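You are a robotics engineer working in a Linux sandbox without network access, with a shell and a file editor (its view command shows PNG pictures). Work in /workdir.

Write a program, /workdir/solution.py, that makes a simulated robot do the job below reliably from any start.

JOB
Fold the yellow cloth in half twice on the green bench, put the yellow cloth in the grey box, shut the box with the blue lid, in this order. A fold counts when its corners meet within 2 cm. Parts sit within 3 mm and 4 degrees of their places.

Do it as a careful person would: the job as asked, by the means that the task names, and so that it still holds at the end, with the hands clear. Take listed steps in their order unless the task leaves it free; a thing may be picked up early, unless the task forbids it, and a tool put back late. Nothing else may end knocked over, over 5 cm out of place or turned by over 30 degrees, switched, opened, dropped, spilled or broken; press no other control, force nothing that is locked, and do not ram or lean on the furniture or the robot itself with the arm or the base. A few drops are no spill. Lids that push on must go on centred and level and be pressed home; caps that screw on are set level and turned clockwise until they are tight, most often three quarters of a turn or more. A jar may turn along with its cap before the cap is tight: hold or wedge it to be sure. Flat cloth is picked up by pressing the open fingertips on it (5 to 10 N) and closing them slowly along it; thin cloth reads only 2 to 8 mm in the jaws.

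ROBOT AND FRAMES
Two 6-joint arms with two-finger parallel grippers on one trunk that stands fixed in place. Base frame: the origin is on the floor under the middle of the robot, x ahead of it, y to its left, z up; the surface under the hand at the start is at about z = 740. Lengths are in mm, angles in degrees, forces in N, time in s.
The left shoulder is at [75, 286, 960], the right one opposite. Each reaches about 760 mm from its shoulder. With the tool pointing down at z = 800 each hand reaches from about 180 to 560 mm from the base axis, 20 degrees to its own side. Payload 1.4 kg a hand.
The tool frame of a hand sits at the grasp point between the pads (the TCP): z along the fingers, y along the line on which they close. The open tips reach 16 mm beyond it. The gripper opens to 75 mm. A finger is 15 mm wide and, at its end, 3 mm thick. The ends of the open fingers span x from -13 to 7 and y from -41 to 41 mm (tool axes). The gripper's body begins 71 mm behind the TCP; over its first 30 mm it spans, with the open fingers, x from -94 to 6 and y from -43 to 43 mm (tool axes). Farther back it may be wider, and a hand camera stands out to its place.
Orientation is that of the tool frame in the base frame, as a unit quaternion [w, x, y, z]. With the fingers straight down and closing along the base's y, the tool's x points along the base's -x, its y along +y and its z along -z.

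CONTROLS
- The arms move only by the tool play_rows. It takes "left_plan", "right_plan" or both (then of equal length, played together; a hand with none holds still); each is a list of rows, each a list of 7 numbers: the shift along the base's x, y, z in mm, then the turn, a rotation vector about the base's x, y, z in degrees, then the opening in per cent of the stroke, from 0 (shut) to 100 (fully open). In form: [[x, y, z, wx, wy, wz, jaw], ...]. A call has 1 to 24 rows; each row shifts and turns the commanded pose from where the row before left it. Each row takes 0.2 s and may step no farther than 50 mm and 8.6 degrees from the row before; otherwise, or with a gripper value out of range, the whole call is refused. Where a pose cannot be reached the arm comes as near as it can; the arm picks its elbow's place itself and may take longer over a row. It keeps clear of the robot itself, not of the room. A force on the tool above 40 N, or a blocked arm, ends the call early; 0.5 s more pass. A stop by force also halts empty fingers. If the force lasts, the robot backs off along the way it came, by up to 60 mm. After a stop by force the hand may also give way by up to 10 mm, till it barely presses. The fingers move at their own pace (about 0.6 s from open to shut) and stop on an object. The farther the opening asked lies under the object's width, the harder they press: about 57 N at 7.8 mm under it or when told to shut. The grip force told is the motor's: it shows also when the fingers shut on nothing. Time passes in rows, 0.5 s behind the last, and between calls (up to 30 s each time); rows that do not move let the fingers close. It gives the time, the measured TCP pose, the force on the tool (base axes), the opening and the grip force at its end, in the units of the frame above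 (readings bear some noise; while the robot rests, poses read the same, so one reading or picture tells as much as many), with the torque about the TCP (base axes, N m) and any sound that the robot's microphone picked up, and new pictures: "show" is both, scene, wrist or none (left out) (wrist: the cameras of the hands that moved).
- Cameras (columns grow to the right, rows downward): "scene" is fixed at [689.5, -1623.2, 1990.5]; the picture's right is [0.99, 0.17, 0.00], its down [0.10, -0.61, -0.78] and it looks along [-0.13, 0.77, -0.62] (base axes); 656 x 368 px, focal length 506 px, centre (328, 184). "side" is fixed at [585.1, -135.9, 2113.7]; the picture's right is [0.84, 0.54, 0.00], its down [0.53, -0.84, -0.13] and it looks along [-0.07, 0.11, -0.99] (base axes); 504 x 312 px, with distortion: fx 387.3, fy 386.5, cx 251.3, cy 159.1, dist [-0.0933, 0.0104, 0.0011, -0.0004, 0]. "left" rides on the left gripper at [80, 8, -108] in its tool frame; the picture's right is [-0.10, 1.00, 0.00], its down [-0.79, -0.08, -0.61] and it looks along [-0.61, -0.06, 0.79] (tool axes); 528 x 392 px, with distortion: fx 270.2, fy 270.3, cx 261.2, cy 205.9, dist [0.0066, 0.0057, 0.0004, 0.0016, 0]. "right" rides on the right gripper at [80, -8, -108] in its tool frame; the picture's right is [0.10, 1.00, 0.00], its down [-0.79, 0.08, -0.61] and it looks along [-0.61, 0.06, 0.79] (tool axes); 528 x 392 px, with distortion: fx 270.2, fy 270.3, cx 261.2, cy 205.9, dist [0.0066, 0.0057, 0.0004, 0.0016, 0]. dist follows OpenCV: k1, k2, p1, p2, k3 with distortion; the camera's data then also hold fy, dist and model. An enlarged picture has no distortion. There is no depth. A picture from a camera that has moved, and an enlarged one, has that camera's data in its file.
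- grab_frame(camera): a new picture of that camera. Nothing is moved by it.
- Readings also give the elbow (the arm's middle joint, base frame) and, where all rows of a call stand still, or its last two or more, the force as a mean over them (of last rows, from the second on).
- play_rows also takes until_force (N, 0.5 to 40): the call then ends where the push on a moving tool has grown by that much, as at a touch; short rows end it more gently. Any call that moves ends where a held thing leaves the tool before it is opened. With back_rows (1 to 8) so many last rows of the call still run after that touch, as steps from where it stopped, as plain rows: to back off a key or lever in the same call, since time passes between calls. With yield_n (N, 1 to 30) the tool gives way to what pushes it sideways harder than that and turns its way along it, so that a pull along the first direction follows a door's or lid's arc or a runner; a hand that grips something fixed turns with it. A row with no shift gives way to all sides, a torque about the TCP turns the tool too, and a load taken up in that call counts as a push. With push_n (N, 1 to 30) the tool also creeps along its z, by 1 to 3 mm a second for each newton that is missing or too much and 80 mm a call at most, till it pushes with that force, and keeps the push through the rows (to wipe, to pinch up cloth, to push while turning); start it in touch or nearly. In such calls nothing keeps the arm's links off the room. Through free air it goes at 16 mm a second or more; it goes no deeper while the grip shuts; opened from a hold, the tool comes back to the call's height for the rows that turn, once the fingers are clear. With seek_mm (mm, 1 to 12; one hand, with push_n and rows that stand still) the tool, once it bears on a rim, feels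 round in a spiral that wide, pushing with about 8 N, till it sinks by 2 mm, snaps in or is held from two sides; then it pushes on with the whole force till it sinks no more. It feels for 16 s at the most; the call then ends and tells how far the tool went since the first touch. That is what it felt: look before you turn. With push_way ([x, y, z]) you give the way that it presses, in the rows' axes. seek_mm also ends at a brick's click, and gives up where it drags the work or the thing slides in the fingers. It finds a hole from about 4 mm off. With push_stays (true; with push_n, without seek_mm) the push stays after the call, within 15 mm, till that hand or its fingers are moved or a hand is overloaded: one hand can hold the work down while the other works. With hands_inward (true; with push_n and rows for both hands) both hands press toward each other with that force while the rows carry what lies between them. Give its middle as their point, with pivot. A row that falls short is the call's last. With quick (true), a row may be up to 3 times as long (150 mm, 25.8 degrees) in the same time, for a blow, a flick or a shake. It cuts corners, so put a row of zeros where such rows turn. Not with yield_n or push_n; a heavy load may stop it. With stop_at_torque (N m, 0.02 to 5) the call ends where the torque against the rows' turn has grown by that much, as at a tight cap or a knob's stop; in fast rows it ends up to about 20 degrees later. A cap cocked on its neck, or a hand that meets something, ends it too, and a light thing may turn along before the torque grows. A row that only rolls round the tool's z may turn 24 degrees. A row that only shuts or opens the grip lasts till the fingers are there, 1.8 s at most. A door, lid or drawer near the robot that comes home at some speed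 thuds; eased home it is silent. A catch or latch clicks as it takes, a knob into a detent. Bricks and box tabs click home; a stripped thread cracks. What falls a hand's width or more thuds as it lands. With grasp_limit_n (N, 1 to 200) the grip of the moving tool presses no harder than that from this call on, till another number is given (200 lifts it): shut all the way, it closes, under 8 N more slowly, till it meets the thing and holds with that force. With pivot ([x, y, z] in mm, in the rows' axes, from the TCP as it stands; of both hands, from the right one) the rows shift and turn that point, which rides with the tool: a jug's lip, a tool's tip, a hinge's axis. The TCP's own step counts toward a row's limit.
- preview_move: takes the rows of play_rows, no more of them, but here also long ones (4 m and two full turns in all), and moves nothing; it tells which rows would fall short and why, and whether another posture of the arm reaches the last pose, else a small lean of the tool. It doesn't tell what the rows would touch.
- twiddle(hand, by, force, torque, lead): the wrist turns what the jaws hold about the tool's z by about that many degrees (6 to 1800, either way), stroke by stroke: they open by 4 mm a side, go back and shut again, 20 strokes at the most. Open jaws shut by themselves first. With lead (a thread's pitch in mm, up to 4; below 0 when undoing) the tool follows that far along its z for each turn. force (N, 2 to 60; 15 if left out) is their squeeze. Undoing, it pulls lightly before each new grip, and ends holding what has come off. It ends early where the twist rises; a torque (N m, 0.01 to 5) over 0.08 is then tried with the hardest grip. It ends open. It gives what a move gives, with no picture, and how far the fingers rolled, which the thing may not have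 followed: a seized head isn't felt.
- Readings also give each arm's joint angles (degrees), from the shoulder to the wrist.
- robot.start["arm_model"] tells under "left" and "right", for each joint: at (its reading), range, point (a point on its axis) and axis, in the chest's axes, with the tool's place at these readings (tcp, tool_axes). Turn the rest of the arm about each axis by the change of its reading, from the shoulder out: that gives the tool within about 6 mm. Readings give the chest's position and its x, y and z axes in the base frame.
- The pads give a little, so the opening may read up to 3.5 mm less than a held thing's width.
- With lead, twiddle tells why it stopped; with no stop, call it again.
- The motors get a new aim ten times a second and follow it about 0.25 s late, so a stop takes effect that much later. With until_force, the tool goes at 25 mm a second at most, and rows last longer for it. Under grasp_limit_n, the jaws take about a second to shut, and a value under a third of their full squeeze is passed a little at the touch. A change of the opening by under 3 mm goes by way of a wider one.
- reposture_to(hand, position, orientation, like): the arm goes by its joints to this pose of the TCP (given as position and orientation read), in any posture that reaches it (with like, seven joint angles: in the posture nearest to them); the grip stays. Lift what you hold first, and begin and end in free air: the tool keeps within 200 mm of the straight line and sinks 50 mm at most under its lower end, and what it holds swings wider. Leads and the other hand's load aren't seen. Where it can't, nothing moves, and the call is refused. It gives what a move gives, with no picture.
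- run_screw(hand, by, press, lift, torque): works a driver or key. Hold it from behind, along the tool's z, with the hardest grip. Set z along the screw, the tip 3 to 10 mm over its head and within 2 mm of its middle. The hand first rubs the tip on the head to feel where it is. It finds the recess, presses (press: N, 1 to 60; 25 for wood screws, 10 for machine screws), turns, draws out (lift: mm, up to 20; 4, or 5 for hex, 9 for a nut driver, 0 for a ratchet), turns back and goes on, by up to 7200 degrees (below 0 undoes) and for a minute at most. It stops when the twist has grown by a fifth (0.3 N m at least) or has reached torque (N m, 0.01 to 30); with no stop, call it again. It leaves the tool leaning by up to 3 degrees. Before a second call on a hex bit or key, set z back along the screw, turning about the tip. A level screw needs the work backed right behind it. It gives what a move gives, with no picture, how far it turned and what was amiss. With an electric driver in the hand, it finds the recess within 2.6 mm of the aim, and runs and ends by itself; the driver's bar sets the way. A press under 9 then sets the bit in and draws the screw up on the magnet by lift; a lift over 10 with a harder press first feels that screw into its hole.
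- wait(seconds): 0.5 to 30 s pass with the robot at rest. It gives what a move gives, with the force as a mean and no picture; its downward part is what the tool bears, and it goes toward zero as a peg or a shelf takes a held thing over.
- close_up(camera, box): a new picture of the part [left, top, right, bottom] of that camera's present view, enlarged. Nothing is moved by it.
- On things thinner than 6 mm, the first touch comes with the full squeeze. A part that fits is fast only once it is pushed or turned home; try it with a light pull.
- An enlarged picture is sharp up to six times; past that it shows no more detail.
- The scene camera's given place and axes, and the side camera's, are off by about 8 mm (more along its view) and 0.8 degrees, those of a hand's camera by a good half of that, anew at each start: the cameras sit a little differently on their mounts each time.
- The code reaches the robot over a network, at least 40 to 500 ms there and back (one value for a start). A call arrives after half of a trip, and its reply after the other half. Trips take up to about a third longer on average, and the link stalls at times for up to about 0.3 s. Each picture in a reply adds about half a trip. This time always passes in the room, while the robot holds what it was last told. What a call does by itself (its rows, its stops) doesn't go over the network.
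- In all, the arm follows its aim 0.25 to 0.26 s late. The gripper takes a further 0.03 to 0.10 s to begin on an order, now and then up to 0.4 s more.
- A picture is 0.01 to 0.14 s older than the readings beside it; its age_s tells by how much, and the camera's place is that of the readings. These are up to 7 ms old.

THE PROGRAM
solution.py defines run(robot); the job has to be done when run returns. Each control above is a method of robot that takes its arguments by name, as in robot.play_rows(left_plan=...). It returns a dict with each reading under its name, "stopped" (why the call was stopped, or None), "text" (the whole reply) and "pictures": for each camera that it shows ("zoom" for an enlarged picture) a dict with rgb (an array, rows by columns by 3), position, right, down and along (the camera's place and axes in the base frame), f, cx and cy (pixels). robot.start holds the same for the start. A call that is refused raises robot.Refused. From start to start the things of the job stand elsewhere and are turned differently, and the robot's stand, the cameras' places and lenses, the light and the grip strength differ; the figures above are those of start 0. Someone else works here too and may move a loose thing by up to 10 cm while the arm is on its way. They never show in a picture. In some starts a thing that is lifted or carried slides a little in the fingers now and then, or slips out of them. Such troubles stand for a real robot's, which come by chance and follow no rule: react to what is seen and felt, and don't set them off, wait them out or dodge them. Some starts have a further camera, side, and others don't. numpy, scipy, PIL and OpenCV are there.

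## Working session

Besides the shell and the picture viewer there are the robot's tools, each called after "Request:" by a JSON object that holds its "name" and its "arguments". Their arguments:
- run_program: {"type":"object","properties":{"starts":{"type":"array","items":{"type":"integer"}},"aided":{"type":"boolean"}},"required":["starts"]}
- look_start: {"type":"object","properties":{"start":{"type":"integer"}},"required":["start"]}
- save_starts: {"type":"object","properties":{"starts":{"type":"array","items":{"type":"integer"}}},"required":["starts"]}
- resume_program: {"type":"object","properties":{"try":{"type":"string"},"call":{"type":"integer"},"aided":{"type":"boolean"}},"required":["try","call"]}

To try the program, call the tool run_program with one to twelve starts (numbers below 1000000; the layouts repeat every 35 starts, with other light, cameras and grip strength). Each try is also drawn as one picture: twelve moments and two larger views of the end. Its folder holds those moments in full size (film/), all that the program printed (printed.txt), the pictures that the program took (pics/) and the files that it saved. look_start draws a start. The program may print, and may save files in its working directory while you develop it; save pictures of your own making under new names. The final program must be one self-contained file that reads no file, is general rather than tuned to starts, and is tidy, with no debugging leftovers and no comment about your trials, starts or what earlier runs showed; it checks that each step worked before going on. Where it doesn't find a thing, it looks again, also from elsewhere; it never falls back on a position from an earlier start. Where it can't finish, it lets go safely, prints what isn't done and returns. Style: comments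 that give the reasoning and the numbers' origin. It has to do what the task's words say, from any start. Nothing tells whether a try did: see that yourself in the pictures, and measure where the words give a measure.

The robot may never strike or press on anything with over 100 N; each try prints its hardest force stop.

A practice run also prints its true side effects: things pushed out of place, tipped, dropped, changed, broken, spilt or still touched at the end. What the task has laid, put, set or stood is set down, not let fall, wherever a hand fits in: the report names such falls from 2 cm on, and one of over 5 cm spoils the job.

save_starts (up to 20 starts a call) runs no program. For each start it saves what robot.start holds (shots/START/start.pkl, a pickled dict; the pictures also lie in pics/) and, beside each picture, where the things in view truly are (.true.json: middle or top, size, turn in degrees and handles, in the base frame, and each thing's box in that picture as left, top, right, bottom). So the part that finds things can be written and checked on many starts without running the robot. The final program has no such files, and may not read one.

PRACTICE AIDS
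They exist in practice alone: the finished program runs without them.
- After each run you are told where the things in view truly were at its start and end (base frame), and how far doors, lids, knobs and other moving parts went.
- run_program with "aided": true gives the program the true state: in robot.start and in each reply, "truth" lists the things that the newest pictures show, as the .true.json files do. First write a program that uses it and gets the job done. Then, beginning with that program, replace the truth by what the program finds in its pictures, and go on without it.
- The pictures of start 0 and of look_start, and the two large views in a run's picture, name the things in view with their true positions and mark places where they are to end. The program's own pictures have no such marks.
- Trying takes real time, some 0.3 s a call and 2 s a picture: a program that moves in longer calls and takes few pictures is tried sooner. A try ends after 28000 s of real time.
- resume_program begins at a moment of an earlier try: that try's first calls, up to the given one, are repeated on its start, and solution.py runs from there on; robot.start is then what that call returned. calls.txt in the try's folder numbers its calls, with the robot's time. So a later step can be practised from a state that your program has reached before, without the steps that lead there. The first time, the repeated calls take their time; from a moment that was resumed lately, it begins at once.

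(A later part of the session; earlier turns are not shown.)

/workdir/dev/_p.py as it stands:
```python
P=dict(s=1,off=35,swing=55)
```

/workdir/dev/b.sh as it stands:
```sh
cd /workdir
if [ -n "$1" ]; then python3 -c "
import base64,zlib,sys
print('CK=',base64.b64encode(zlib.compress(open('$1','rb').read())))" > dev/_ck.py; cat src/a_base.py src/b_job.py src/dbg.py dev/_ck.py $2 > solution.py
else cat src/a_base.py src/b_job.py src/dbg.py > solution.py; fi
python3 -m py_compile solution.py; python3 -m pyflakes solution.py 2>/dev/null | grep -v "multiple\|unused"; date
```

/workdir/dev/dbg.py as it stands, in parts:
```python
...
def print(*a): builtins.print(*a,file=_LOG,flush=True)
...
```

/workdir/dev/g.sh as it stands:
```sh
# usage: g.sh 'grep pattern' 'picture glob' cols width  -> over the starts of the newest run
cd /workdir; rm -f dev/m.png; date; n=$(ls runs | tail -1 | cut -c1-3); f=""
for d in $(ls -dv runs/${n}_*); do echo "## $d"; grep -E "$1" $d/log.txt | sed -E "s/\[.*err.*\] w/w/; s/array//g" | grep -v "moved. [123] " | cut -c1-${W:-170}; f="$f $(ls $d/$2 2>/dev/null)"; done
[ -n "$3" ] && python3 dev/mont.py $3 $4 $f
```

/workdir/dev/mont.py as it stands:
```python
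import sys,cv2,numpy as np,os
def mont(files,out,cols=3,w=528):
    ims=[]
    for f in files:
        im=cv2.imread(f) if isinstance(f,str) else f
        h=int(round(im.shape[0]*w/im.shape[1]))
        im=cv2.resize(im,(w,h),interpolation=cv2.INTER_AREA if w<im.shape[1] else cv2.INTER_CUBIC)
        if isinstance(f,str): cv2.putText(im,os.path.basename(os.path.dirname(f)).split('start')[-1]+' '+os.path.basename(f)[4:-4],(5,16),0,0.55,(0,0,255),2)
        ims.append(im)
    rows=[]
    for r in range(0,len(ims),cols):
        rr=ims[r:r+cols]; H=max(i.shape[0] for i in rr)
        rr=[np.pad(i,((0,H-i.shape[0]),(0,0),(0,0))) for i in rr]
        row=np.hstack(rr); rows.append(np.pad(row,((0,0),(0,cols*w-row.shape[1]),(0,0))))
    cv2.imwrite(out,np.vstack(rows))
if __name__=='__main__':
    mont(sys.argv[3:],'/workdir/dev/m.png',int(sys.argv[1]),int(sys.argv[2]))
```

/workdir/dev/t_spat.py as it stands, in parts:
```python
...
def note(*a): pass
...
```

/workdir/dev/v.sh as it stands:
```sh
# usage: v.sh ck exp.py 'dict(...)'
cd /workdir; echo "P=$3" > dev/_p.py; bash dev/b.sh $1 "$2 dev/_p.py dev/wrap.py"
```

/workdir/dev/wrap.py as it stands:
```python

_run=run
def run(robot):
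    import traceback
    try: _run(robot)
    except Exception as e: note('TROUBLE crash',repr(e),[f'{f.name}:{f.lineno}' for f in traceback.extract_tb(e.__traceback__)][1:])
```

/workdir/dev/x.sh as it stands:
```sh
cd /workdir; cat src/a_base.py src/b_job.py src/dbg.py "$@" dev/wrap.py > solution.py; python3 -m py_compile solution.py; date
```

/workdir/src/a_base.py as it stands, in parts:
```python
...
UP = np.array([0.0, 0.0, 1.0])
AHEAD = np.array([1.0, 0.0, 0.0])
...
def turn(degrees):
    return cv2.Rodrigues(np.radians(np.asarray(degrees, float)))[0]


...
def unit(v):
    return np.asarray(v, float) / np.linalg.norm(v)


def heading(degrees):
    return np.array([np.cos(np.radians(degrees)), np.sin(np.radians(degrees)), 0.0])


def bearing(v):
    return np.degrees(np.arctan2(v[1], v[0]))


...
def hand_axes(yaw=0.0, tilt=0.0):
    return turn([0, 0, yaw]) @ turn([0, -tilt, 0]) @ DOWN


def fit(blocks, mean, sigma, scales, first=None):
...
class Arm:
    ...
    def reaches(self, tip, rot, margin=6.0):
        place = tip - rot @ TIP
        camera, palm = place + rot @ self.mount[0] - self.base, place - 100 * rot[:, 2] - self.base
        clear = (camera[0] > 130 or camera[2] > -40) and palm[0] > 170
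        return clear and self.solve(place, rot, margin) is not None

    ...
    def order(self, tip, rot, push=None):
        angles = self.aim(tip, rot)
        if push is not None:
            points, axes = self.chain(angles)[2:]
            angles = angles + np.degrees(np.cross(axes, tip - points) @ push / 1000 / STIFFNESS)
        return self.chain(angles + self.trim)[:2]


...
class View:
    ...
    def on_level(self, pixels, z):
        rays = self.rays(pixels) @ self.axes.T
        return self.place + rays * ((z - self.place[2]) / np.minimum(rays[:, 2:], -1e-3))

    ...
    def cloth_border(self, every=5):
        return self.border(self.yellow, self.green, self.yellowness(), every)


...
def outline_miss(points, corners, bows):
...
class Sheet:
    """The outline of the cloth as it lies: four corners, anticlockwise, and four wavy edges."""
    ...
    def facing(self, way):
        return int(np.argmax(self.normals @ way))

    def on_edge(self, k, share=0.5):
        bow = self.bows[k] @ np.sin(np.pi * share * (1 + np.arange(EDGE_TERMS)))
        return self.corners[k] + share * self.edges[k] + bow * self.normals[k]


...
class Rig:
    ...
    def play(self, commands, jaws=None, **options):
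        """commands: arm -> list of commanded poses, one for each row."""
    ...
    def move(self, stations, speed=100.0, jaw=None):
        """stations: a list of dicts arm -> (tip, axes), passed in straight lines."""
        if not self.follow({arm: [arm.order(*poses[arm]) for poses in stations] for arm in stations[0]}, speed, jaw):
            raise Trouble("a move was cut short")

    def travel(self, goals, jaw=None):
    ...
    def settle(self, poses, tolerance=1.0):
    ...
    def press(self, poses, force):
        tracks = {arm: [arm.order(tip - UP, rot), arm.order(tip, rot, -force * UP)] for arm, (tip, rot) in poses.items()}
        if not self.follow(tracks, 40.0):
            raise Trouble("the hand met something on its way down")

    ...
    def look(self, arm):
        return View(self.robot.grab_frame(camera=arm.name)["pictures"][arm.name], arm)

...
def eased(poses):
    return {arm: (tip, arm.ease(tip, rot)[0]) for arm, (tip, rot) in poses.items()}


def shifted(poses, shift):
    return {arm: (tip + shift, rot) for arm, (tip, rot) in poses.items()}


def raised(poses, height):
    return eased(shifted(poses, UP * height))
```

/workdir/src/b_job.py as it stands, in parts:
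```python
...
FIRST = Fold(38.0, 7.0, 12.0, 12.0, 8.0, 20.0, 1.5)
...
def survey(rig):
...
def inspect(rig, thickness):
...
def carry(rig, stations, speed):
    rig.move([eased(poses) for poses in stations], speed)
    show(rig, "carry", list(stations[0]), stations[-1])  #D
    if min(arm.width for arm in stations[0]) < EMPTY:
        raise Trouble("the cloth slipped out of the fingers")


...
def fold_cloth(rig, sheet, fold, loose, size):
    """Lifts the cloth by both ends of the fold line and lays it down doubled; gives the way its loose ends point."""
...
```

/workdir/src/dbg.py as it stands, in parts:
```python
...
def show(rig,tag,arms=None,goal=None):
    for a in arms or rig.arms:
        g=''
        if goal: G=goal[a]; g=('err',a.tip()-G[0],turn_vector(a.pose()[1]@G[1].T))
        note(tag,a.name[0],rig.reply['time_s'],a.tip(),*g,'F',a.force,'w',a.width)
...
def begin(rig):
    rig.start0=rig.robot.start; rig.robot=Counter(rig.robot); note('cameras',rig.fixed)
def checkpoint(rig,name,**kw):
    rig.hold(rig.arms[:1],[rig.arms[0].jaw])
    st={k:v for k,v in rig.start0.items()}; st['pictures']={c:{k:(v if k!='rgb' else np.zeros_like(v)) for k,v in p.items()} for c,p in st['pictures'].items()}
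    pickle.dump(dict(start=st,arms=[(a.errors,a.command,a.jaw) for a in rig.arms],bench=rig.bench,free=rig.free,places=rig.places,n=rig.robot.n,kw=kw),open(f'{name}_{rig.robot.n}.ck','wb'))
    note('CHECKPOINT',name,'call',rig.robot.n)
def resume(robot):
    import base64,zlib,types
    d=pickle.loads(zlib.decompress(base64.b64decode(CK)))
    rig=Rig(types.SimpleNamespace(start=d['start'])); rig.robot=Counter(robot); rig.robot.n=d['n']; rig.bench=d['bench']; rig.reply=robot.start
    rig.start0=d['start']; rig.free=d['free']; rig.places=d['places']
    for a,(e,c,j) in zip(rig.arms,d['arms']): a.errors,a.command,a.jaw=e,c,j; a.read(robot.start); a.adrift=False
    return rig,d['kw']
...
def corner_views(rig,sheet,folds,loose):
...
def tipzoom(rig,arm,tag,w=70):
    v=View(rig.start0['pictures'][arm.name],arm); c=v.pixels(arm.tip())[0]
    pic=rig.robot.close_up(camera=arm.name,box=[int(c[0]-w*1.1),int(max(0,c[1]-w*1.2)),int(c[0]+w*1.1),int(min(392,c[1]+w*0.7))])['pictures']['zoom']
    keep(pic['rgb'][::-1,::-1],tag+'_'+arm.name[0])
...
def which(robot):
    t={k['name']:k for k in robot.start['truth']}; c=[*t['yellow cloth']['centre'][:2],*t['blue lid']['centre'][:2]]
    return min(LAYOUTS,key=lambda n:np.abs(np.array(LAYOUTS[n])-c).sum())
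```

View /workdir/dev/m.png

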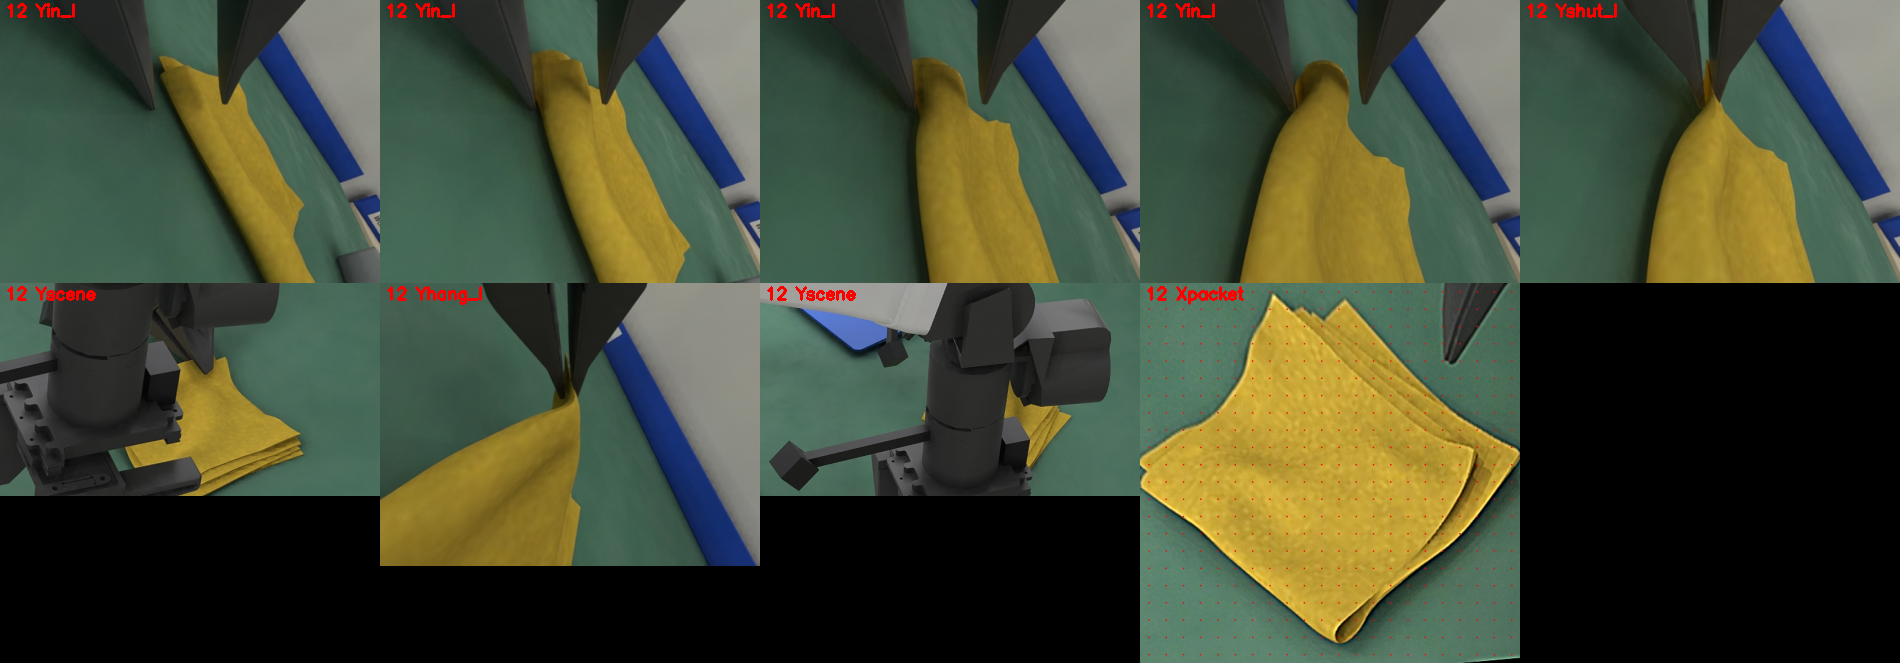

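```bash
cd /workdir && cat > dev/e22.py <<'E'
def blade(edge, yaw, lean, opening, roll, tilt=8):
    rot=turn(-lean*heading(yaw+90))@hand_axes(yaw+roll,tilt)
    n=np.cos(np.radians(lean))*heading(yaw)+np.sin(np.radians(lean))*UP
    return edge+n*opening/2, rot

def upright(arm, tip, angle, tilt, lean):
    return tip, turn(-lean*heading(angle+90))@hand_axes(angle-90*arm.side,tilt)

def sweep(rig, arm, pin, way, opening, force, gap=8):
    tip,rot=pin; extra=np.zeros(3)
    def go(jaws): rig.play({arm:[arm.order(tip+extra-way*j/2,rot,-force*UP) for j in jaws]},jaws)
    go(list(np.linspace(opening,gap,5)[1:]))
    for _ in range(2):
        lag=(tip-way*gap/2-arm.tip())*[1,1,0]
        note('  step',arm.width,'lag',lag@way,lag@np.cross(UP,way),'z',arm.tip()[2]-rig.bench,'F',arm.force)
        if np.linalg.norm(lag)<2.5: break
        extra=extra+0.9*lag; go([gap,gap])
    go([gap/2,0,0,0])
    note('  swept',arm.name,'w',arm.width,'lag',(tip-arm.tip())@way,'z',arm.tip()[2]-rig.bench)
    arm.trim=np.zeros(6)

def track(views, sheet, end, bench, shift):
    pivot=sheet.on_edge(end); points=np.vstack([v.on_level(v.cloth_border(3),bench+2) for v in views])
    def local(x,p): return (p-pivot-np.r_[x[:2],0])@turn(UP*x[2])+pivot
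    x=np.r_[shift[:2],0]
    for gate in (40,20,10):
        p=local(x,points); off=outline_miss(p[:,:2],sheet.corners[:,:2],sheet.bows)[0]
        near=points[((pivot-p)@sheet.normals[end]<75)&(np.abs(off)<gate)]
        x=fit([(lambda x:outline_miss(local(x,near)[:,:2],sheet.corners[:,:2],sheet.bows)[0],np.arange(3))],np.r_[shift[:2],0],[30,30,10],[gate/2,gate/4,gate/5],x)
    note('track',x,shift,len(near))
    return Sheet((sheet.corners-pivot)@turn(UP*x[2]).T+pivot+np.r_[x[:2],0],sheet.bows)

def frame(sheet, loose):
    k=sheet.facing(loose); way=unit(sheet.edges[k]); ends=[sheet.corners[k],sheet.corners[(k+1)%4]]
    if way[0]<0: way,ends=-way,ends[::-1]
    return way,-sheet.normals[k],ends

def flip(rig, sheet, loose):
    bite,opening,inset=P['bite'],P['opening'],P['inset']
    way,inward,(near,far)=frame(sheet,loose); angle=bearing(way)
    sa,oa=rig.arms; SL=P['slean']
    pin=upright(oa,near+bite*way+inset*inward+UP,angle,P['tilt'],P['lean'])
    s=sheet.facing(-loose); rim=min((sheet.on_edge(s,t) for t in np.linspace(0,1,61)),key=lambda p:abs((p-near)@way-P['sbite']))
    hold=rim-P['deep']*inward+UP*(3*np.sin(np.radians(SL))+1)
    note('flip',near,far,angle,'width',(rim-near)@inward)
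    grips={oa:(pin[0]-way*opening/2,pin[1]),sa:blade(rim+16*inward+3*UP,angle-90,SL,32,-90)}
    rig.travel(raised(grips,70),32)
    rig.move([shifted(grips,25*UP)],80); rig.move([shifted(grips,9*UP)],50); rig.settle(shifted(grips,9*UP))
    rig.hold([oa],[opening]*2)
    rig.press({oa:grips[oa]},P['force']); show(rig,'press',[oa],grips)
    rig.press({sa:grips[sa]},2); dz=sa.tip()[2]-grips[sa][0][2]; note('dz',dz,sa.force); hold=hold+dz*UP
    rig.move([{sa:blade(hold+(P['deep']+12)*inward,angle-90,SL,32,-90)},{sa:blade(hold,angle-90,SL,32,-90)}],40); show(rig,'in',[sa],{sa:blade(hold,angle-90,SL,32,-90)})
    jaws=[24,16,8,0,0,0]
    rig.play({sa:[sa.order(*blade(hold,angle-90,SL,j,-90)) for j in jaws]},jaws); note('spine w',sa.width); tipzoom(rig,sa,'Yspine',130)
    sa.trim=np.zeros(6)
    span=P['span']
    def both(point,angle,lean,roll,up=0):
        return {oa:upright(oa,point,angle,P['tilt'],lean),sa:blade(point+span*heading(angle+90)+up*UP+(P['sbite']-bite)*np.sin(np.radians(-roll))*heading(angle),angle-90,SL,0,roll)}
    f,h=P['up']; top=pin[0]+f*way+h*UP+math.sqrt((span-P['slack'])**2-f*f-h*h)*inward
    rig.move([{sa:blade(hold+(top-hold)*[.3,.3,.55],angle-90,SL,0,-80)},{sa:blade(top,angle-90,SL,0,-55)}],50)
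    tipzoom(rig,oa,'Yraised',90)
    sweep(rig,oa,pin,way,opening,P['force2']); tipzoom(rig,oa,'Yshut',90)
    rig.move([{oa:pin}],80)
    radius=(far-near)@way/2-bite; drag=P['drag']
    carry(rig,[both(pin[0]+25*way+60*UP,angle,0,-45)],50)
    tipzoom(rig,oa,'Yup',130)
    carry(rig,[both(pin[0]+(25-drag)*way+70*UP,angle,0,-40)],50)
    carry(rig,[both(pin[0]+(radius-15-drag)*way+(radius-5)*UP,angle,0,-10),both(pin[0]+(radius+15-drag)*way+(radius-10)*UP,angle,0,10)],60)
    views=[rig.look(a) for a in rig.arms]
    moved=track(views,sheet,sheet.facing(way),rig.bench,-drag*way)
    way,inward,(near,far)=frame(moved,loose); angle=bearing(way)
    end=far-(bite+P['short'])*way+(inset-P['out'])*inward
    lean=next(l for l in range(-20,45,5) if oa.reaches(*upright(oa,end+P['high']*UP+12*way,angle,P['tilt'],l),4)); note('release',end,lean)
    path=[both(end-back*way+h*UP,angle,lean,roll,2) for back,h,roll in ((55,75,45),(20,35,75),(0,P['high'],90))]
    carry(rig,path,50); rig.settle(path[-1])
    tipzoom(rig,oa,'Ylaid',90)
    jaws=[6,14,24,34,34]
    rig.play({oa:[oa.order(*eased(shifted(path[-1],way*j/2))[oa]) for j in jaws]},jaws)
    e=shifted({oa:path[-1][oa]},way*(17+P['iron']))
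    rig.move([eased(e),raised(e,70)],50)
    tip=path[-1][sa][0]; jaws=[6,12,18,18]
    rig.play({sa:[sa.order(*blade(tip,angle-90,SL,j,90)) for j in jaws]},jaws)
    tip,rot=blade(tip,angle-90,SL,18,90)
    rig.move([{sa:(tip+25*inward+8*UP,rot)},{sa:(tip+35*inward+70*UP,rot)}],50)
    rig.places['cloth']=moved.middle+75*way
    rig.way=way
    return way

D=dict(bite=20,opening=28,force=6,force2=4,lean=2,tilt=12,high=12,iron=10,span=127,slack=3,inset=16,up=(35,55),short=0,out=2,slean=48,sbite=18,deep=14,drag=50)
VAR={1:{},2:{},12:dict(bite=24,opening=32),13:dict(bite=24,opening=32),14:dict(up=(50,65)),15:dict(up=(50,65),bite=17,opening=26)}
def run(robot):
    global strip_site,P
    rig=Rig(robot); begin(rig); L,R=rig.arms
    P={**D,**VAR.get(which(robot),{})}; note('VAR',VAR.get(which(robot)))
    strip_site=lambda rig,size:(np.array([455.,-25,rig.bench]),-52)
    sheet=survey(rig); size=sheet.lengths.mean()
    loose=fold_cloth(rig,sheet,FIRST,AHEAD,size)
    sheet=inspect(rig,10.0)
    checkpoint(rig,'s1',sheet=(sheet.corners,sheet.bows),loose=loose,size=size)
    loose=flip(rig,sheet,loose)
    sheet=inspect(rig,10.0); corner_views(rig,sheet,2,loose)
    checkpoint(rig,'s2',sheet=(sheet.corners,sheet.bows),loose=loose,size=size)
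E
cat > dev/r22.py <<'E'
def run(robot):
    global P
    P={**D,**P}
    rig,kw=resume(robot); sheet=Sheet(*kw['sheet']); loose=kw['loose']; size=kw['size']
    loose=flip(rig,sheet,loose)
    sheet=inspect(rig,10.0); corner_views(rig,sheet,2,loose)
    checkpoint(rig,'s2',sheet=(sheet.corners,sheet.bows),loose=loose,size=size)
E
bash dev/v.sh runs/033_start2/s1_42.ck "dev/e22.py dev/r22.py" 'dict()'
```

```text
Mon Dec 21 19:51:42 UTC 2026
```

Request:
{"name": "resume_program", "arguments": {"try": "033_start2", "call": 42, "aided": true}}

```text
start 2: the program ran to its end; ended at 60 s after 2 calls; force stops 0; side effects: none; picture: runs/040_start2/film.png
truly, at the start (base frame, mm): yellow cloth middle [447.0, -26.0, 741.0]; green bench top [549.0, -50.0, 740.0], turned -90.0 degrees; box top [400.0, -370.0, 744.0], turned -90.0 degrees; blue lid middle [412.0, 326.0, 758.0], turned -103.0 degrees; grey box middle [400.0, -370.0, 762.0], turned -90.0 degrees
truly, at the end (base frame, mm): yellow cloth middle [449.0, -31.0, 742.0]; green bench top [549.0, -50.0, 740.0], turned -90.0 degrees; box top [400.0, -370.0, 744.0], turned -90.0 degrees; blue lid middle [412.0, 326.0, 758.0], turned -103.0 degrees; grey box middle [400.0, -370.0, 762.0], turned -90.0 degrees
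```

```bash
cd /workdir && bash dev/g.sh '.' 'z*_[XY]*.png' 3 520
```

```text
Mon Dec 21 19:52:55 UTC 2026
## runs/040_start2
flip [ 365.4 -183.2  740.7] [616.3 -13.3 740.7] 34.1 width 148.01
  [moved] 43 58.3 yellow cloth [449.0, -31.0, 742.0] 
  [moved] 43 58.3 blue lid [412.0, 326.0, 758.0] -103.0
  [moved] 43 58.3 grey box [400.0, -370.0, 762.0] -90.0
STOPPED 58.3 ["left hand short: row 13 (row 13: the arm would meet the robot's body; short by 12.0 mm and 4.0 degrees)"] [32.4, 32.0]
STOPPED 59.7 ["left hand short: row 3 (row 3: the arm would meet the robot's body; short by 12.0 mm and 1.0 degrees)"] [32.4, 32.0]
TROUBLE crash Trouble('a move was cut short') ['run:1364', 'flip:1305', 'move:571']Traceback (most recent call last):
  File "/workdir/dev/mont.py", line 17, in <module>
    mont(sys.argv[3:],'/workdir/dev/m.png',int(sys.argv[1]),int(sys.argv[2]))
    ~~~~^^^^^^^^^^^^^^^^^^^^^^^^^^^^^^^^^^^^^^^^^^^^^^^^^^^^^^^^^^^^^^^^^^^^^
  File "/workdir/dev/mont.py", line 15, in mont
    cv2.imwrite(out,np.vstack(rows))
                    ~~~~~~~~~^^^^^^
    return _nx.concatenate(arrs, 0, dtype=dtype, casting=casting)
           ~~~~~~~~~~~~~~~^^^^^^^^^^^^^^^^^^^^^^^^^^^^^^^^^^^^^^^
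ValueError: need at least one array to concatenate
```

View /workdir/dev/m.png

```text
The path /workdir/dev/m.png does not exist. Please provide a valid path.
```

```bash
cd /workdir && sed -i 's/np.array(\[455.,-25,rig.bench\]),-52/np.array([475.,-15,rig.bench]),-45/; s/drag=50/drag=80/' dev/e22.py && bash dev/x.sh dev/e22.py
```

```text
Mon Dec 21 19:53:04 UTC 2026
```

Request:
{"name": "run_program", "arguments": {"starts": [1,2,12,13,14,15], "aided": true}}

```text
start 1: the program ran to its end; ended at 76 s after 52 calls; force stops 1, the hardest at 40 N; side effects: gc cloth is still touched; picture: runs/041_start1/film.png
truly, at the start (base frame, mm): yellow cloth middle [479.0, -72.0, 741.0]; green bench top [599.0, -50.0, 740.0], turned -90.0 degrees; box top [450.0, -370.0, 744.0], turned -90.0 degrees; blue lid middle [436.0, 246.0, 758.0], turned 1.0 degrees; grey box middle [450.0, -370.0, 762.0], turned -90.0 degrees
truly, at the end (base frame, mm): yellow cloth middle [479.0, -17.0, 742.0]; green bench top [599.0, -50.0, 740.0], turned -90.0 degrees; box top [450.0, -370.0, 744.0], turned -90.0 degrees; blue lid middle [436.0, 246.0, 758.0], turned 1.0 degrees; grey box middle [450.0, -370.0, 762.0], turned -90.0 degrees

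start 2: the program ran to its end; ended at 112 s after 80 calls; force stops 0; side effects: none; picture: runs/041_start2/film.png
truly, at the start (base frame, mm): yellow cloth middle [447.0, -26.0, 741.0]; green bench top [549.0, -50.0, 740.0], turned -90.0 degrees; box top [400.0, -370.0, 744.0], turned -90.0 degrees; blue lid middle [412.0, 326.0, 758.0], turned -103.0 degrees; grey box middle [400.0, -370.0, 762.0], turned -90.0 degrees
truly, at the end (base frame, mm): yellow cloth middle [476.0, 4.0, 747.0]; green bench top [549.0, -50.0, 740.0], turned -90.0 degrees; box top [400.0, -370.0, 744.0], turned -90.0 degrees; blue lid middle [412.0, 326.0, 758.0], turned -103.0 degrees; grey box middle [400.0, -370.0, 762.0], turned -90.0 degrees

start 12: the program ran to its end; ended at 77 s after 52 calls; force stops 1, the hardest at 40 N; side effects: gc cloth is still touched; picture: runs/041_start12/film.png
truly, at the start (base frame, mm): yellow cloth middle [458.0, -19.0, 741.0]; green bench top [599.0, 0.0, 740.0], turned -90.0 degrees; box top [450.0, -320.0, 744.0], turned -90.0 degrees; blue lid middle [472.0, 371.0, 758.0], turned 111.0 degrees; grey box middle [450.0, -320.0, 762.0], turned -90.0 degrees
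truly, at the end (base frame, mm): yellow cloth middle [483.0, -19.0, 742.0]; green bench top [599.0, 0.0, 740.0], turned -90.0 degrees; box top [450.0, -320.0, 744.0], turned -90.0 degrees; blue lid middle [472.0, 371.0, 758.0], turned 111.0 degrees; grey box middle [450.0, -320.0, 762.0], turned -90.0 degrees

start 13: the program ran to its end; ended at 128 s after 82 calls; force stops 0; side effects: none; picture: runs/041_start13/film.png
truly, at the start (base frame, mm): yellow cloth middle [426.0, -17.0, 741.0]; green bench top [599.0, 0.0, 740.0], turned -90.0 degrees; box top [450.0, -320.0, 744.0], turned -90.0 degrees; blue lid middle [504.0, 355.0, 758.0], turned 124.0 degrees; grey box middle [450.0, -320.0, 762.0], turned -90.0 degrees
truly, at the end (base frame, mm): yellow cloth middle [470.0, 17.0, 748.0]; green bench top [599.0, 0.0, 740.0], turned -90.0 degrees; box top [450.0, -320.0, 744.0], turned -90.0 degrees; blue lid middle [504.0, 355.0, 758.0], turned 124.0 degrees; grey box middle [450.0, -320.0, 762.0], turned -90.0 degrees

start 14: the program ran to its end; ended at 125 s after 82 calls; force stops 0; side effects: none; picture: runs/041_start14/film.png
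truly, at the start (base frame, mm): yellow cloth middle [416.0, -40.0, 741.0]; green bench top [549.0, -50.0, 740.0], turned -90.0 degrees; box top [400.0, -370.0, 744.0], turned -90.0 degrees; blue lid middle [440.0, 389.0, 758.0], turned -97.0 degrees; grey box middle [400.0, -370.0, 762.0], turned -90.0 degrees
truly, at the end (base frame, mm): yellow cloth middle [470.0, -2.0, 747.0]; green bench top [549.0, -50.0, 740.0], turned -90.0 degrees; box top [400.0, -370.0, 744.0], turned -90.0 degrees; blue lid middle [440.0, 389.0, 758.0], turned -97.0 degrees; grey box middle [400.0, -370.0, 762.0], turned -90.0 degrees

start 15: the program ran to its end; ended at 90 s after 52 calls; force stops 1, the hardest at 40 N; side effects: gc cloth is still touched; picture: runs/041_start15/film.png
truly, at the start (base frame, mm): yellow cloth middle [434.0, -15.0, 741.0]; green bench top [599.0, 0.0, 740.0], turned -90.0 degrees; box top [450.0, -320.0, 744.0], turned -90.0 degrees; blue lid middle [448.0, 346.0, 758.0], turned -45.0 degrees; grey box middle [450.0, -320.0, 762.0], turned -90.0 degrees
truly, at the end (base frame, mm): yellow cloth middle [482.0, -18.0, 742.0]; green bench top [599.0, 0.0, 740.0], turned -90.0 degrees; box top [450.0, -320.0, 744.0], turned -90.0 degrees; blue lid middle [448.0, 346.0, 758.0], turned -45.0 degrees; grey box middle [450.0, -320.0, 762.0], turned -90.0 degrees
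```

```bash
cd /workdir && bash dev/g.sh 'VAR|STOP|TROU|flip|swept|spine|release|track|dz' 'z*_Xpacket.png' 3 520
```

```text
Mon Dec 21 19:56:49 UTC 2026
## runs/041_start1
VAR {}
flip [ 424.8 -178.1  739.4] [641.2  39.1 739.4] 45.1 width 149.39
dz -0.65 [-0.5  0.7  2.8]
STOPPED 76.3 ['stopped in row 5 (left hand): the force on the tool passed its limit at 40 N (the readings are from after'] [32.0]
TROUBLE crash Trouble('a move was cut short') ['run:1356', 'flip:1308', 'move:571']
## runs/041_start2
VAR {}
flip [ 424.4 -177.4  740.7] [644.9  39.7 740.7] 44.55 width 148.56
dz 2.85 [-4.9  4.9  6. ]
spine w 1.8
  swept right w 1.9 lag 4.48 z 2.8
track [-60.6 -39.2   1. ] [-57.  -56.1  -0. ] 91
release [561.2  -3.  740.7] 20
## runs/041_start12
VAR {'bite': 24, 'opening': 32}
flip [ 428.6 -179.3  740.6] [644.4  41.6 740.6] 45.68 width 147.58
dz 1.67 [-1.5  1.3  5.1]
STOPPED 76.5 ['stopped in row 7 (left hand): the force on the tool passed its limit at 40 N (the readings are from after'] [32.1]
TROUBLE crash Trouble('a move was cut short') ['run:1356', 'flip:1308', 'move:571']
## runs/041_start13
VAR {'bite': 24, 'opening': 32}
flip [ 423.5 -177.9  740.4] [642.7  38.8 740.4] 44.67 width 150.39
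dz 4.29 [-3.3  3.4  8.6]
spine w 2.2
  swept right w 2.2 lag 4.41 z 3.13
track [-62.8 -36.4  -0.2] [-56.9 -56.2  -0. ] 107
release [552.9  -4.6 740.4] 20
## runs/041_start14
VAR {'up': (50, 65)}
flip [ 424.2 -179.4  739.9] [643.1  38.  739.9] 44.8 width 149.95
dz 3.94 [-4.   4.   8.2]
spine w 2.2
  swept right w 2.5 lag 4.06 z 3.02
track [-63.7 -43.4   1.3] [-56.8 -56.4  -0. ] 95
release [556.6  -8.8 739.9] 20
## runs/041_start15
VAR {'up': (50, 65), 'bite': 17, 'opening': 26}
flip [ 428.5 -179.3  740. ] [643.7  39.4 740. ] 45.46 width 149.5
dz 3.27 [-4.3  4.7  5.5]
STOPPED 90.1 ['stopped in row 8 (left hand): the force on the tool passed its limit at 40 N (the readings are from after'] [32.2]
TROUBLE crash Trouble('a move was cut short') ['run:1356', 'flip:1308', 'move:571']
```

View /workdir/dev/m.png

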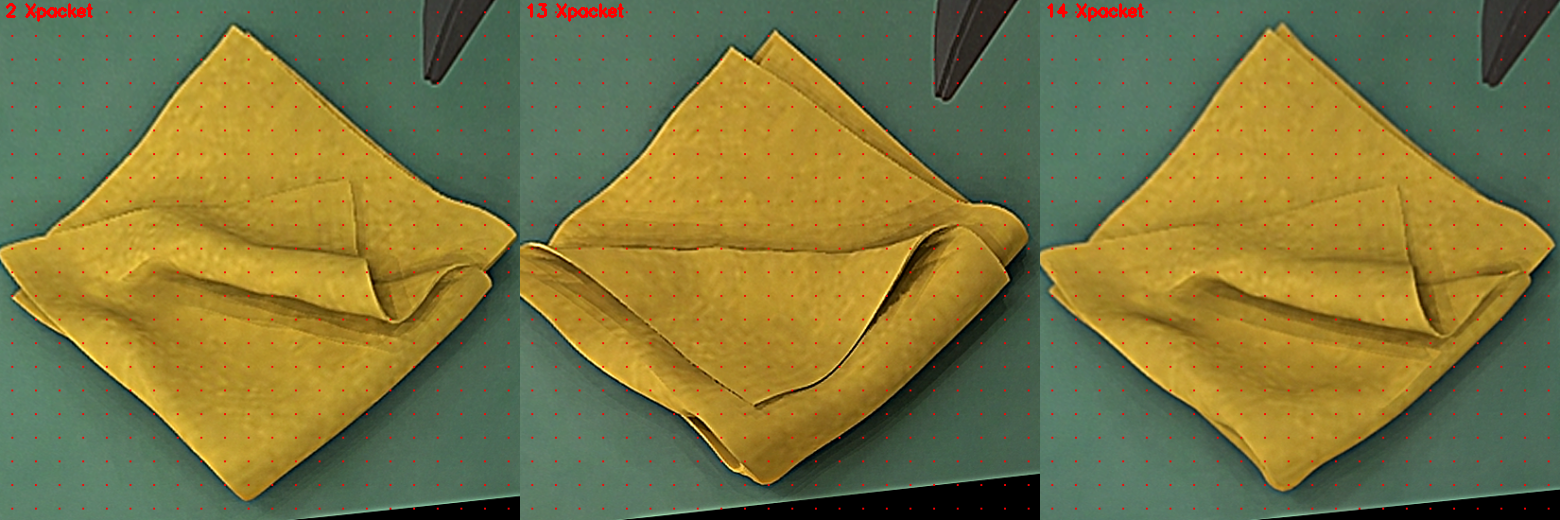

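```bash
cd /workdir && python3 dev/mont.py 5 400 runs/041_start{2,13,14}/z*_Y*.png; grep -E "step|press|^in " runs/041_start{2,13,14}/log.txt | cut -c1-170
```

```text
runs/041_start2/log.txt:press l 32.4 [462.4 107.6 740.6] err [-1.6 -0.5 -1.2] [ 0.1  0.3 -0.1] F [ 0.9 -0.4  7.7] w 38.2
runs/041_start2/log.txt:press r 32.4 [ 422.2 -169.7  742.3] err [-0.2  0.2  0.6] [ 0.1  0.2 -0.3] F [-2.6 -1.3  8.9] w 38.0
runs/041_start2/log.txt:press r 66.8 [ 416.7 -161.9  742.2] err [-0.7 -0.1  0.4] [ 0.3  0.1 -0.1] F [-2.8 -0.7  8. ] w 28.5
runs/041_start2/log.txt:in l 70.5 [351.6 -77.2 760.3] err [-0.2 -2.1  1.6] [-0.6 -0.3  0.2] F [-0.9  0.   0.9] w 31.7
runs/041_start2/log.txt:  step 7.5 lag 1.4 0.08 z 2.91 F [-1.7 -1.4  6.7]
runs/041_start13/log.txt:press l 40.0 [422.8 117.  740.6] err [-1.9  0.3 -0.8] [0.  0.4 0. ] F [-2.7  1.   7.8] w 38.0
runs/041_start13/log.txt:press r 40.0 [ 417.9 -165.   742.4] err [-0.4 -0.2  1. ] [-0.2  0.3 -0.1] F [-2.  -0.1  8.2] w 37.9
runs/041_start13/log.txt:press r 78.8 [ 418.1 -160.9  743.1] err [0.2 0.  1.7] [-0.1  0.2 -0.1] F [-2.3 -0.5  6.8] w 31.9
runs/041_start13/log.txt:in l 82.8 [348.1 -75.1 761.1] err [-0.9 -0.2  1.4] [-0.1 -0.1  0. ] F [-0.3  1.   1.3] w 31.4
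runs/041_start13/log.txt:  step 7.0 lag 1.65 -0.63 z 3.2 F [-2.1 -2.4  5.9]
runs/041_start14/log.txt:press l 37.2 [438.5  96.6 741.8] err [0.1 1.7 1. ] [0.1 0.  0.3] F [-3.2  1.9  8.7] w 37.8
runs/041_start14/log.txt:press r 37.2 [ 387.1 -182.4  742.3] err [ 0.9 -0.1  1.4] [ 0.1 -0.3 -0.2] F [-0.6 -0.1  8.9] w 38.0
runs/041_start14/log.txt:press r 78.7 [ 418.2 -163.5  742.6] err [1.1 0.4 1.7] [ 0.  -0.2  0.1] F [-0.8 -0.3  8.9] w 27.9
runs/041_start14/log.txt:in l 82.5 [349.9 -77.2 761.6] err [-0.  -0.6  2.7] [-0.4 -0.3  0.3] F [-0.2  0.7  0.9] w 32.6
runs/041_start14/log.txt:  step 8.4 lag 1.19 0.18 z 3.14 F [-1.6 -1.3  6.1]
```

View /workdir/dev/m.png

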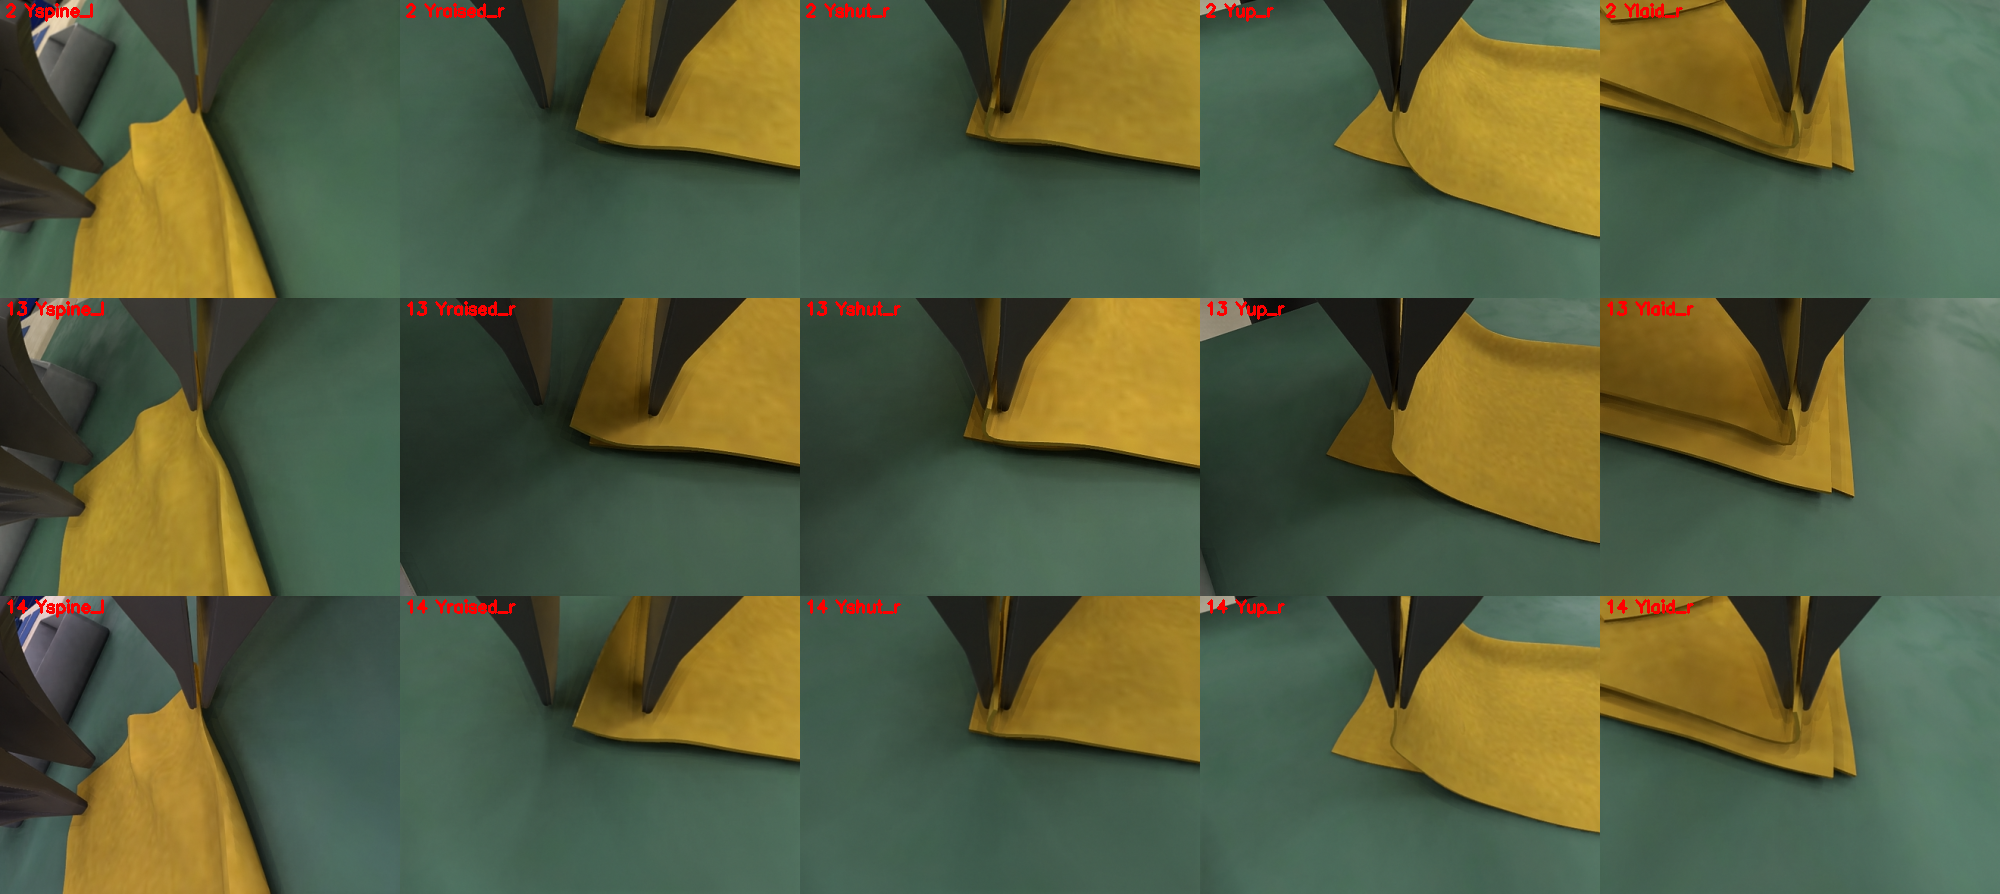

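```bash
cd /workdir && ls dev; for f in dev/e1[3456].py; do echo "=== $f"; grep -n "lean\|VAR\|^D=" $f | cut -c1-220 | head -14; done; for r in 028 029 030; do for d in runs/${r}_*; do echo $d $(grep -E "VAR|swept|^\{" $d/log.txt | cut -c1-120 | tr '\n' '|'); done; done
```

```text
_ck.py
_p.py
all_left.png
all_right.png
all_scene.png
all_side.png
an_cal.py
b.sh
cams.py
core.py
dbg.py
e1.py
e10.py
e11.py
e12.py
e13.py
e14.py
e15.py
e16.py
e17.py
e18.py
e19.py
e2.py
e20.py
e21.py
e22.py
e3.py
e4.py
e5.py
e6.py
e7.py
e8.py
e9.py
e_cal.py
ex.py
f1a.py
fold.py
g.sh
kin.py
lay.py
lib0.py
list.py
m.png
m2.png
mk.sh
mkr.sh
mont.py
r22.py
res.sh
t_away.py
t_cal.py
t_flip.py
t_k.py
t_plan.py
t_reach.py
t_spat.py
t_sq.py
t_x.py
tips.py
v.sh
wrap.py
x.sh
=== dev/e13.py
2:VAR={1:(38,15,22,75,7),2:(38,25,22,75,15),12:(50,15,22,75,25),13:(50,25,22,50,25),14:(38,7,22,50,15),15:(38,15,14,60,20),20:(32,25,22,75,11),24:(44,20,22,40,25)}
6:    V=VAR[which(robot)]; note('VAR',V)
=== dev/e14.py
1:# per round: opening, bite, force, tilt, (lean,sweep) left, (lean,sweep) right
2:VAR={1:[(35,25,8,10,(2,1),(2,0)),(50,40,8,10,(2,1),(2,0))],
11:    V=VAR[which(robot)]
16:        sheet=inspect(rig,10.0); note('VAR',V[n])
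19:        for a,(lean,sw) in zip(rig.arms,own):
22:            G[a]=(P-out*(bite-opening/2)+UP, turn(lean*np.cross(UP,out))@hand_axes(bearing(out)-90*a.side,tilt)); W[a]=(out,sw)
=== dev/e15.py
2:def side_by_side(rig, middle, angle, span, lean, spare=0.0):
4:        if all(arm.reaches(tip + spare * way, rot, 4.0) for arm, (tip, rot) in pair(rig, middle, angle, span, tilts, lean).items()
33:    bite,opening,force,lean=P['bite'],P['opening'],P['force'],P['lean']
38:    tilts=side_by_side(rig,middle-way*opening/2,angle,span,lean)
40:    def at(mid,tilts,lean,extra=0): 
41:        return {a:(t+way*a.side*((ends[0]-ends[1])@way)/2*extra,r) for a,(t,r) in pair(rig,mid,angle,span,tilts,lean).items()}
42:    pins=at(middle,tilts,lean,1)
57:    def mirror(s,h,lean):
59:        for a,(t,r) in pair(rig,middle,bearing(way2),span,last,lean).items():
73:D=dict(bite=28,opening=45,force=12,lean=4,back=0,high=10,iron=0)
74:VAR={1:{},2:dict(iron=20),12:dict(bite=22,opening=38),13:dict(bite=35,opening=50,iron=20),14:dict(lean=6,force=16),15:dict(back=-10),20:dict(force=8),24:dict(lean=2.5)}
78:    P={**D,**VAR[which(robot)]}; note('VAR',VAR[which(robot)])
=== dev/e16.py
2:def side_by_side(rig, middle, angle, span, lean, spare=0.0):
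4:        if all(arm.reaches(tip + spare * way, rot, 4.0) for arm, (tip, rot) in pair(rig, middle, angle, span, tilts, lean).items()
23:            note('  step',a.name[0],'w',a.width,'lag',lag,'z',a.tip()[2]-rig.bench,'lean',P['lean']-e@np.cross(UP,way),'F',a.force@way,a.force[2])
31:    note('VAR',P)
32:    bite,opening,force,lean=P['bite'],P['opening'],P['force'],P['lean']
37:    tilts=side_by_side(rig,middle-way*opening/2,angle,span,lean)
38:    def at(mid,tilts,lean,extra=0): 
39:        return {a:(t+way*a.side*((ends[0]-ends[1])@way)/2*extra,r) for a,(t,r) in pair(rig,mid,angle,span,tilts,lean).items()}
40:    pins=at(middle,tilts,lean,1)
runs/028_start1 VAR {}|
runs/028_start12 VAR {'bite': 22, 'opening': 38}|
runs/028_start13 VAR {'bite': 35, 'opening': 50, 'iron': 20}|
runs/028_start14 VAR {'lean': 6, 'force': 16}|
runs/028_start15 VAR {'back': -10}|
runs/028_start2 VAR {'iron': 20}|
runs/029_start1 VAR {'bite': 28, 'opening': 45, 'force': 8, 'lean': 4, 'side': 4, 'gain': 0.3}|
runs/030_start1 VAR {'bite': 28, 'opening': 45, 'force': 8, 'lean': 4, 'side': 4, 'gain': 0.3}|
```

```bash
cd /workdir && cat dev/e14.py; cat dev/tips.py | head -30; python3 - <<'E'
import cv2
im=cv2.imread('/workdir/runs/041_start13/'+[f for f in sorted(__import__('os').listdir('/workdir/runs/041_start13')) if 'Yraised' in f][0]); print(im.shape); cv2.imwrite('/workdir/dev/m.png',im)
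E
```

```text
# per round: opening, bite, force, tilt, (lean,sweep) left, (lean,sweep) right
VAR={1:[(35,25,8,10,(2,1),(2,0)),(50,40,8,10,(2,1),(2,0))],
     2:[(35,25,16,10,(2,1),(2,0)),(50,40,16,10,(2,1),(2,0))],
     12:[(35,25,16,10,(5,1),(5,0)),(50,40,16,10,(5,1),(5,0))],
     13:[(25,17,12,10,(3,1),(3,0)),(70,60,16,10,(2,1),(2,0))],
     14:[(35,25,12,0,(3,1),(3,0)),(45,25,12,0,(3,1),(3,0))],
     15:[(35,25,12,25,(3,1),(3,0)),(45,25,12,25,(3,1),(3,0))]}
def run(robot):
    global strip_site
    rig=Rig(robot); begin(rig); L,R=rig.arms
    V=VAR[which(robot)]
    strip_site=lambda rig,size:(np.array([410.,0,rig.bench]),0)
    sheet=survey(rig); size=sheet.lengths.mean()
    loose=fold_cloth(rig,sheet,FIRST,AHEAD,size)
    for n,(opening,bite,force,tilt,*own) in enumerate(V):
        sheet=inspect(rig,10.0); note('VAR',V[n])
        if n==0: checkpoint(rig,'s1',sheet=(sheet.corners,sheet.bows),loose=loose,size=size)
        G={}; W={}
        for a,(lean,sw) in zip(rig.arms,own):
            k=sheet.facing(heading(90*a.side)); out=sheet.normals[k]; share=(0.15,0.4)[n]
            P=sheet.on_edge(k,share if a is L else 1-share)
            G[a]=(P-out*(bite-opening/2)+UP, turn(lean*np.cross(UP,out))@hand_axes(bearing(out)-90*a.side,tilt)); W[a]=(out,sw)
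        rig.travel(raised(G,70),opening); rig.move([shifted(G,8*UP)],80); rig.settle(shifted(G,8*UP)); rig.press(G,force); show(rig,'press',None,G)
        jaws=list(np.linspace(opening,0,2+int(opening/6))[1:])+[0,0]
        at=lambda a,j:G[a][0]-W[a][0]*W[a][1]*(opening-j)/2
        rig.play({a:[a.order(at(a,j),G[a][1],-force*UP) for j in jaws] for a in G},jaws)
        H={a:(at(a,0),G[a][1]) for a in G}; show(rig,'shut',None,H)
        up={a:(t+40*UP-10*W[a][0],r) for a,(t,r) in H.items()}
        rig.move([H,up],50); show(rig,'shut up',None,up)
        for a in G: tipzoom(rig,a,'X',90)
        dn={a:(t+8*UP+(bite-10)*W[a][0],turn(30*np.cross(UP,W[a][0]))@r) for a,(t,r) in H.items()}
        rig.move([eased(dn)],50); release(rig,dn)
    inspect(rig,10.0)
import sys; sys.path.insert(0,'/workdir/dev')
from an_cal import *
from builtins import print
import mont
out=[]
for d in ['runs/004_start1','runs/004_start12']:
    recs=pickle.load(open(d+'/recs.pkl','rb'))
    for h in H:
        ims=np.array([r['pictures'][h]['rgb'] for r in recs[:7]]).astype(np.float32)
        ch=(ims.max(-1)-ims.min(-1))
        m=np.sort(ch,0)[-3:].mean(0)
        out.append(cv2.cvtColor(np.clip(m[140:260,150:380]*2,0,255).astype(np.uint8),cv2.COLOR_GRAY2BGR))
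        out.append(ims[3][140:260,150:380,::-1].astype(np.uint8))
mont.mont(out,'dev/m.png',4,460)
(393, 528, 3)
```

View /workdir/runs/041_start13/film/11.png

```text
The path /workdir/runs/041_start13/film/11.png does not exist. Please provide a valid path.
```

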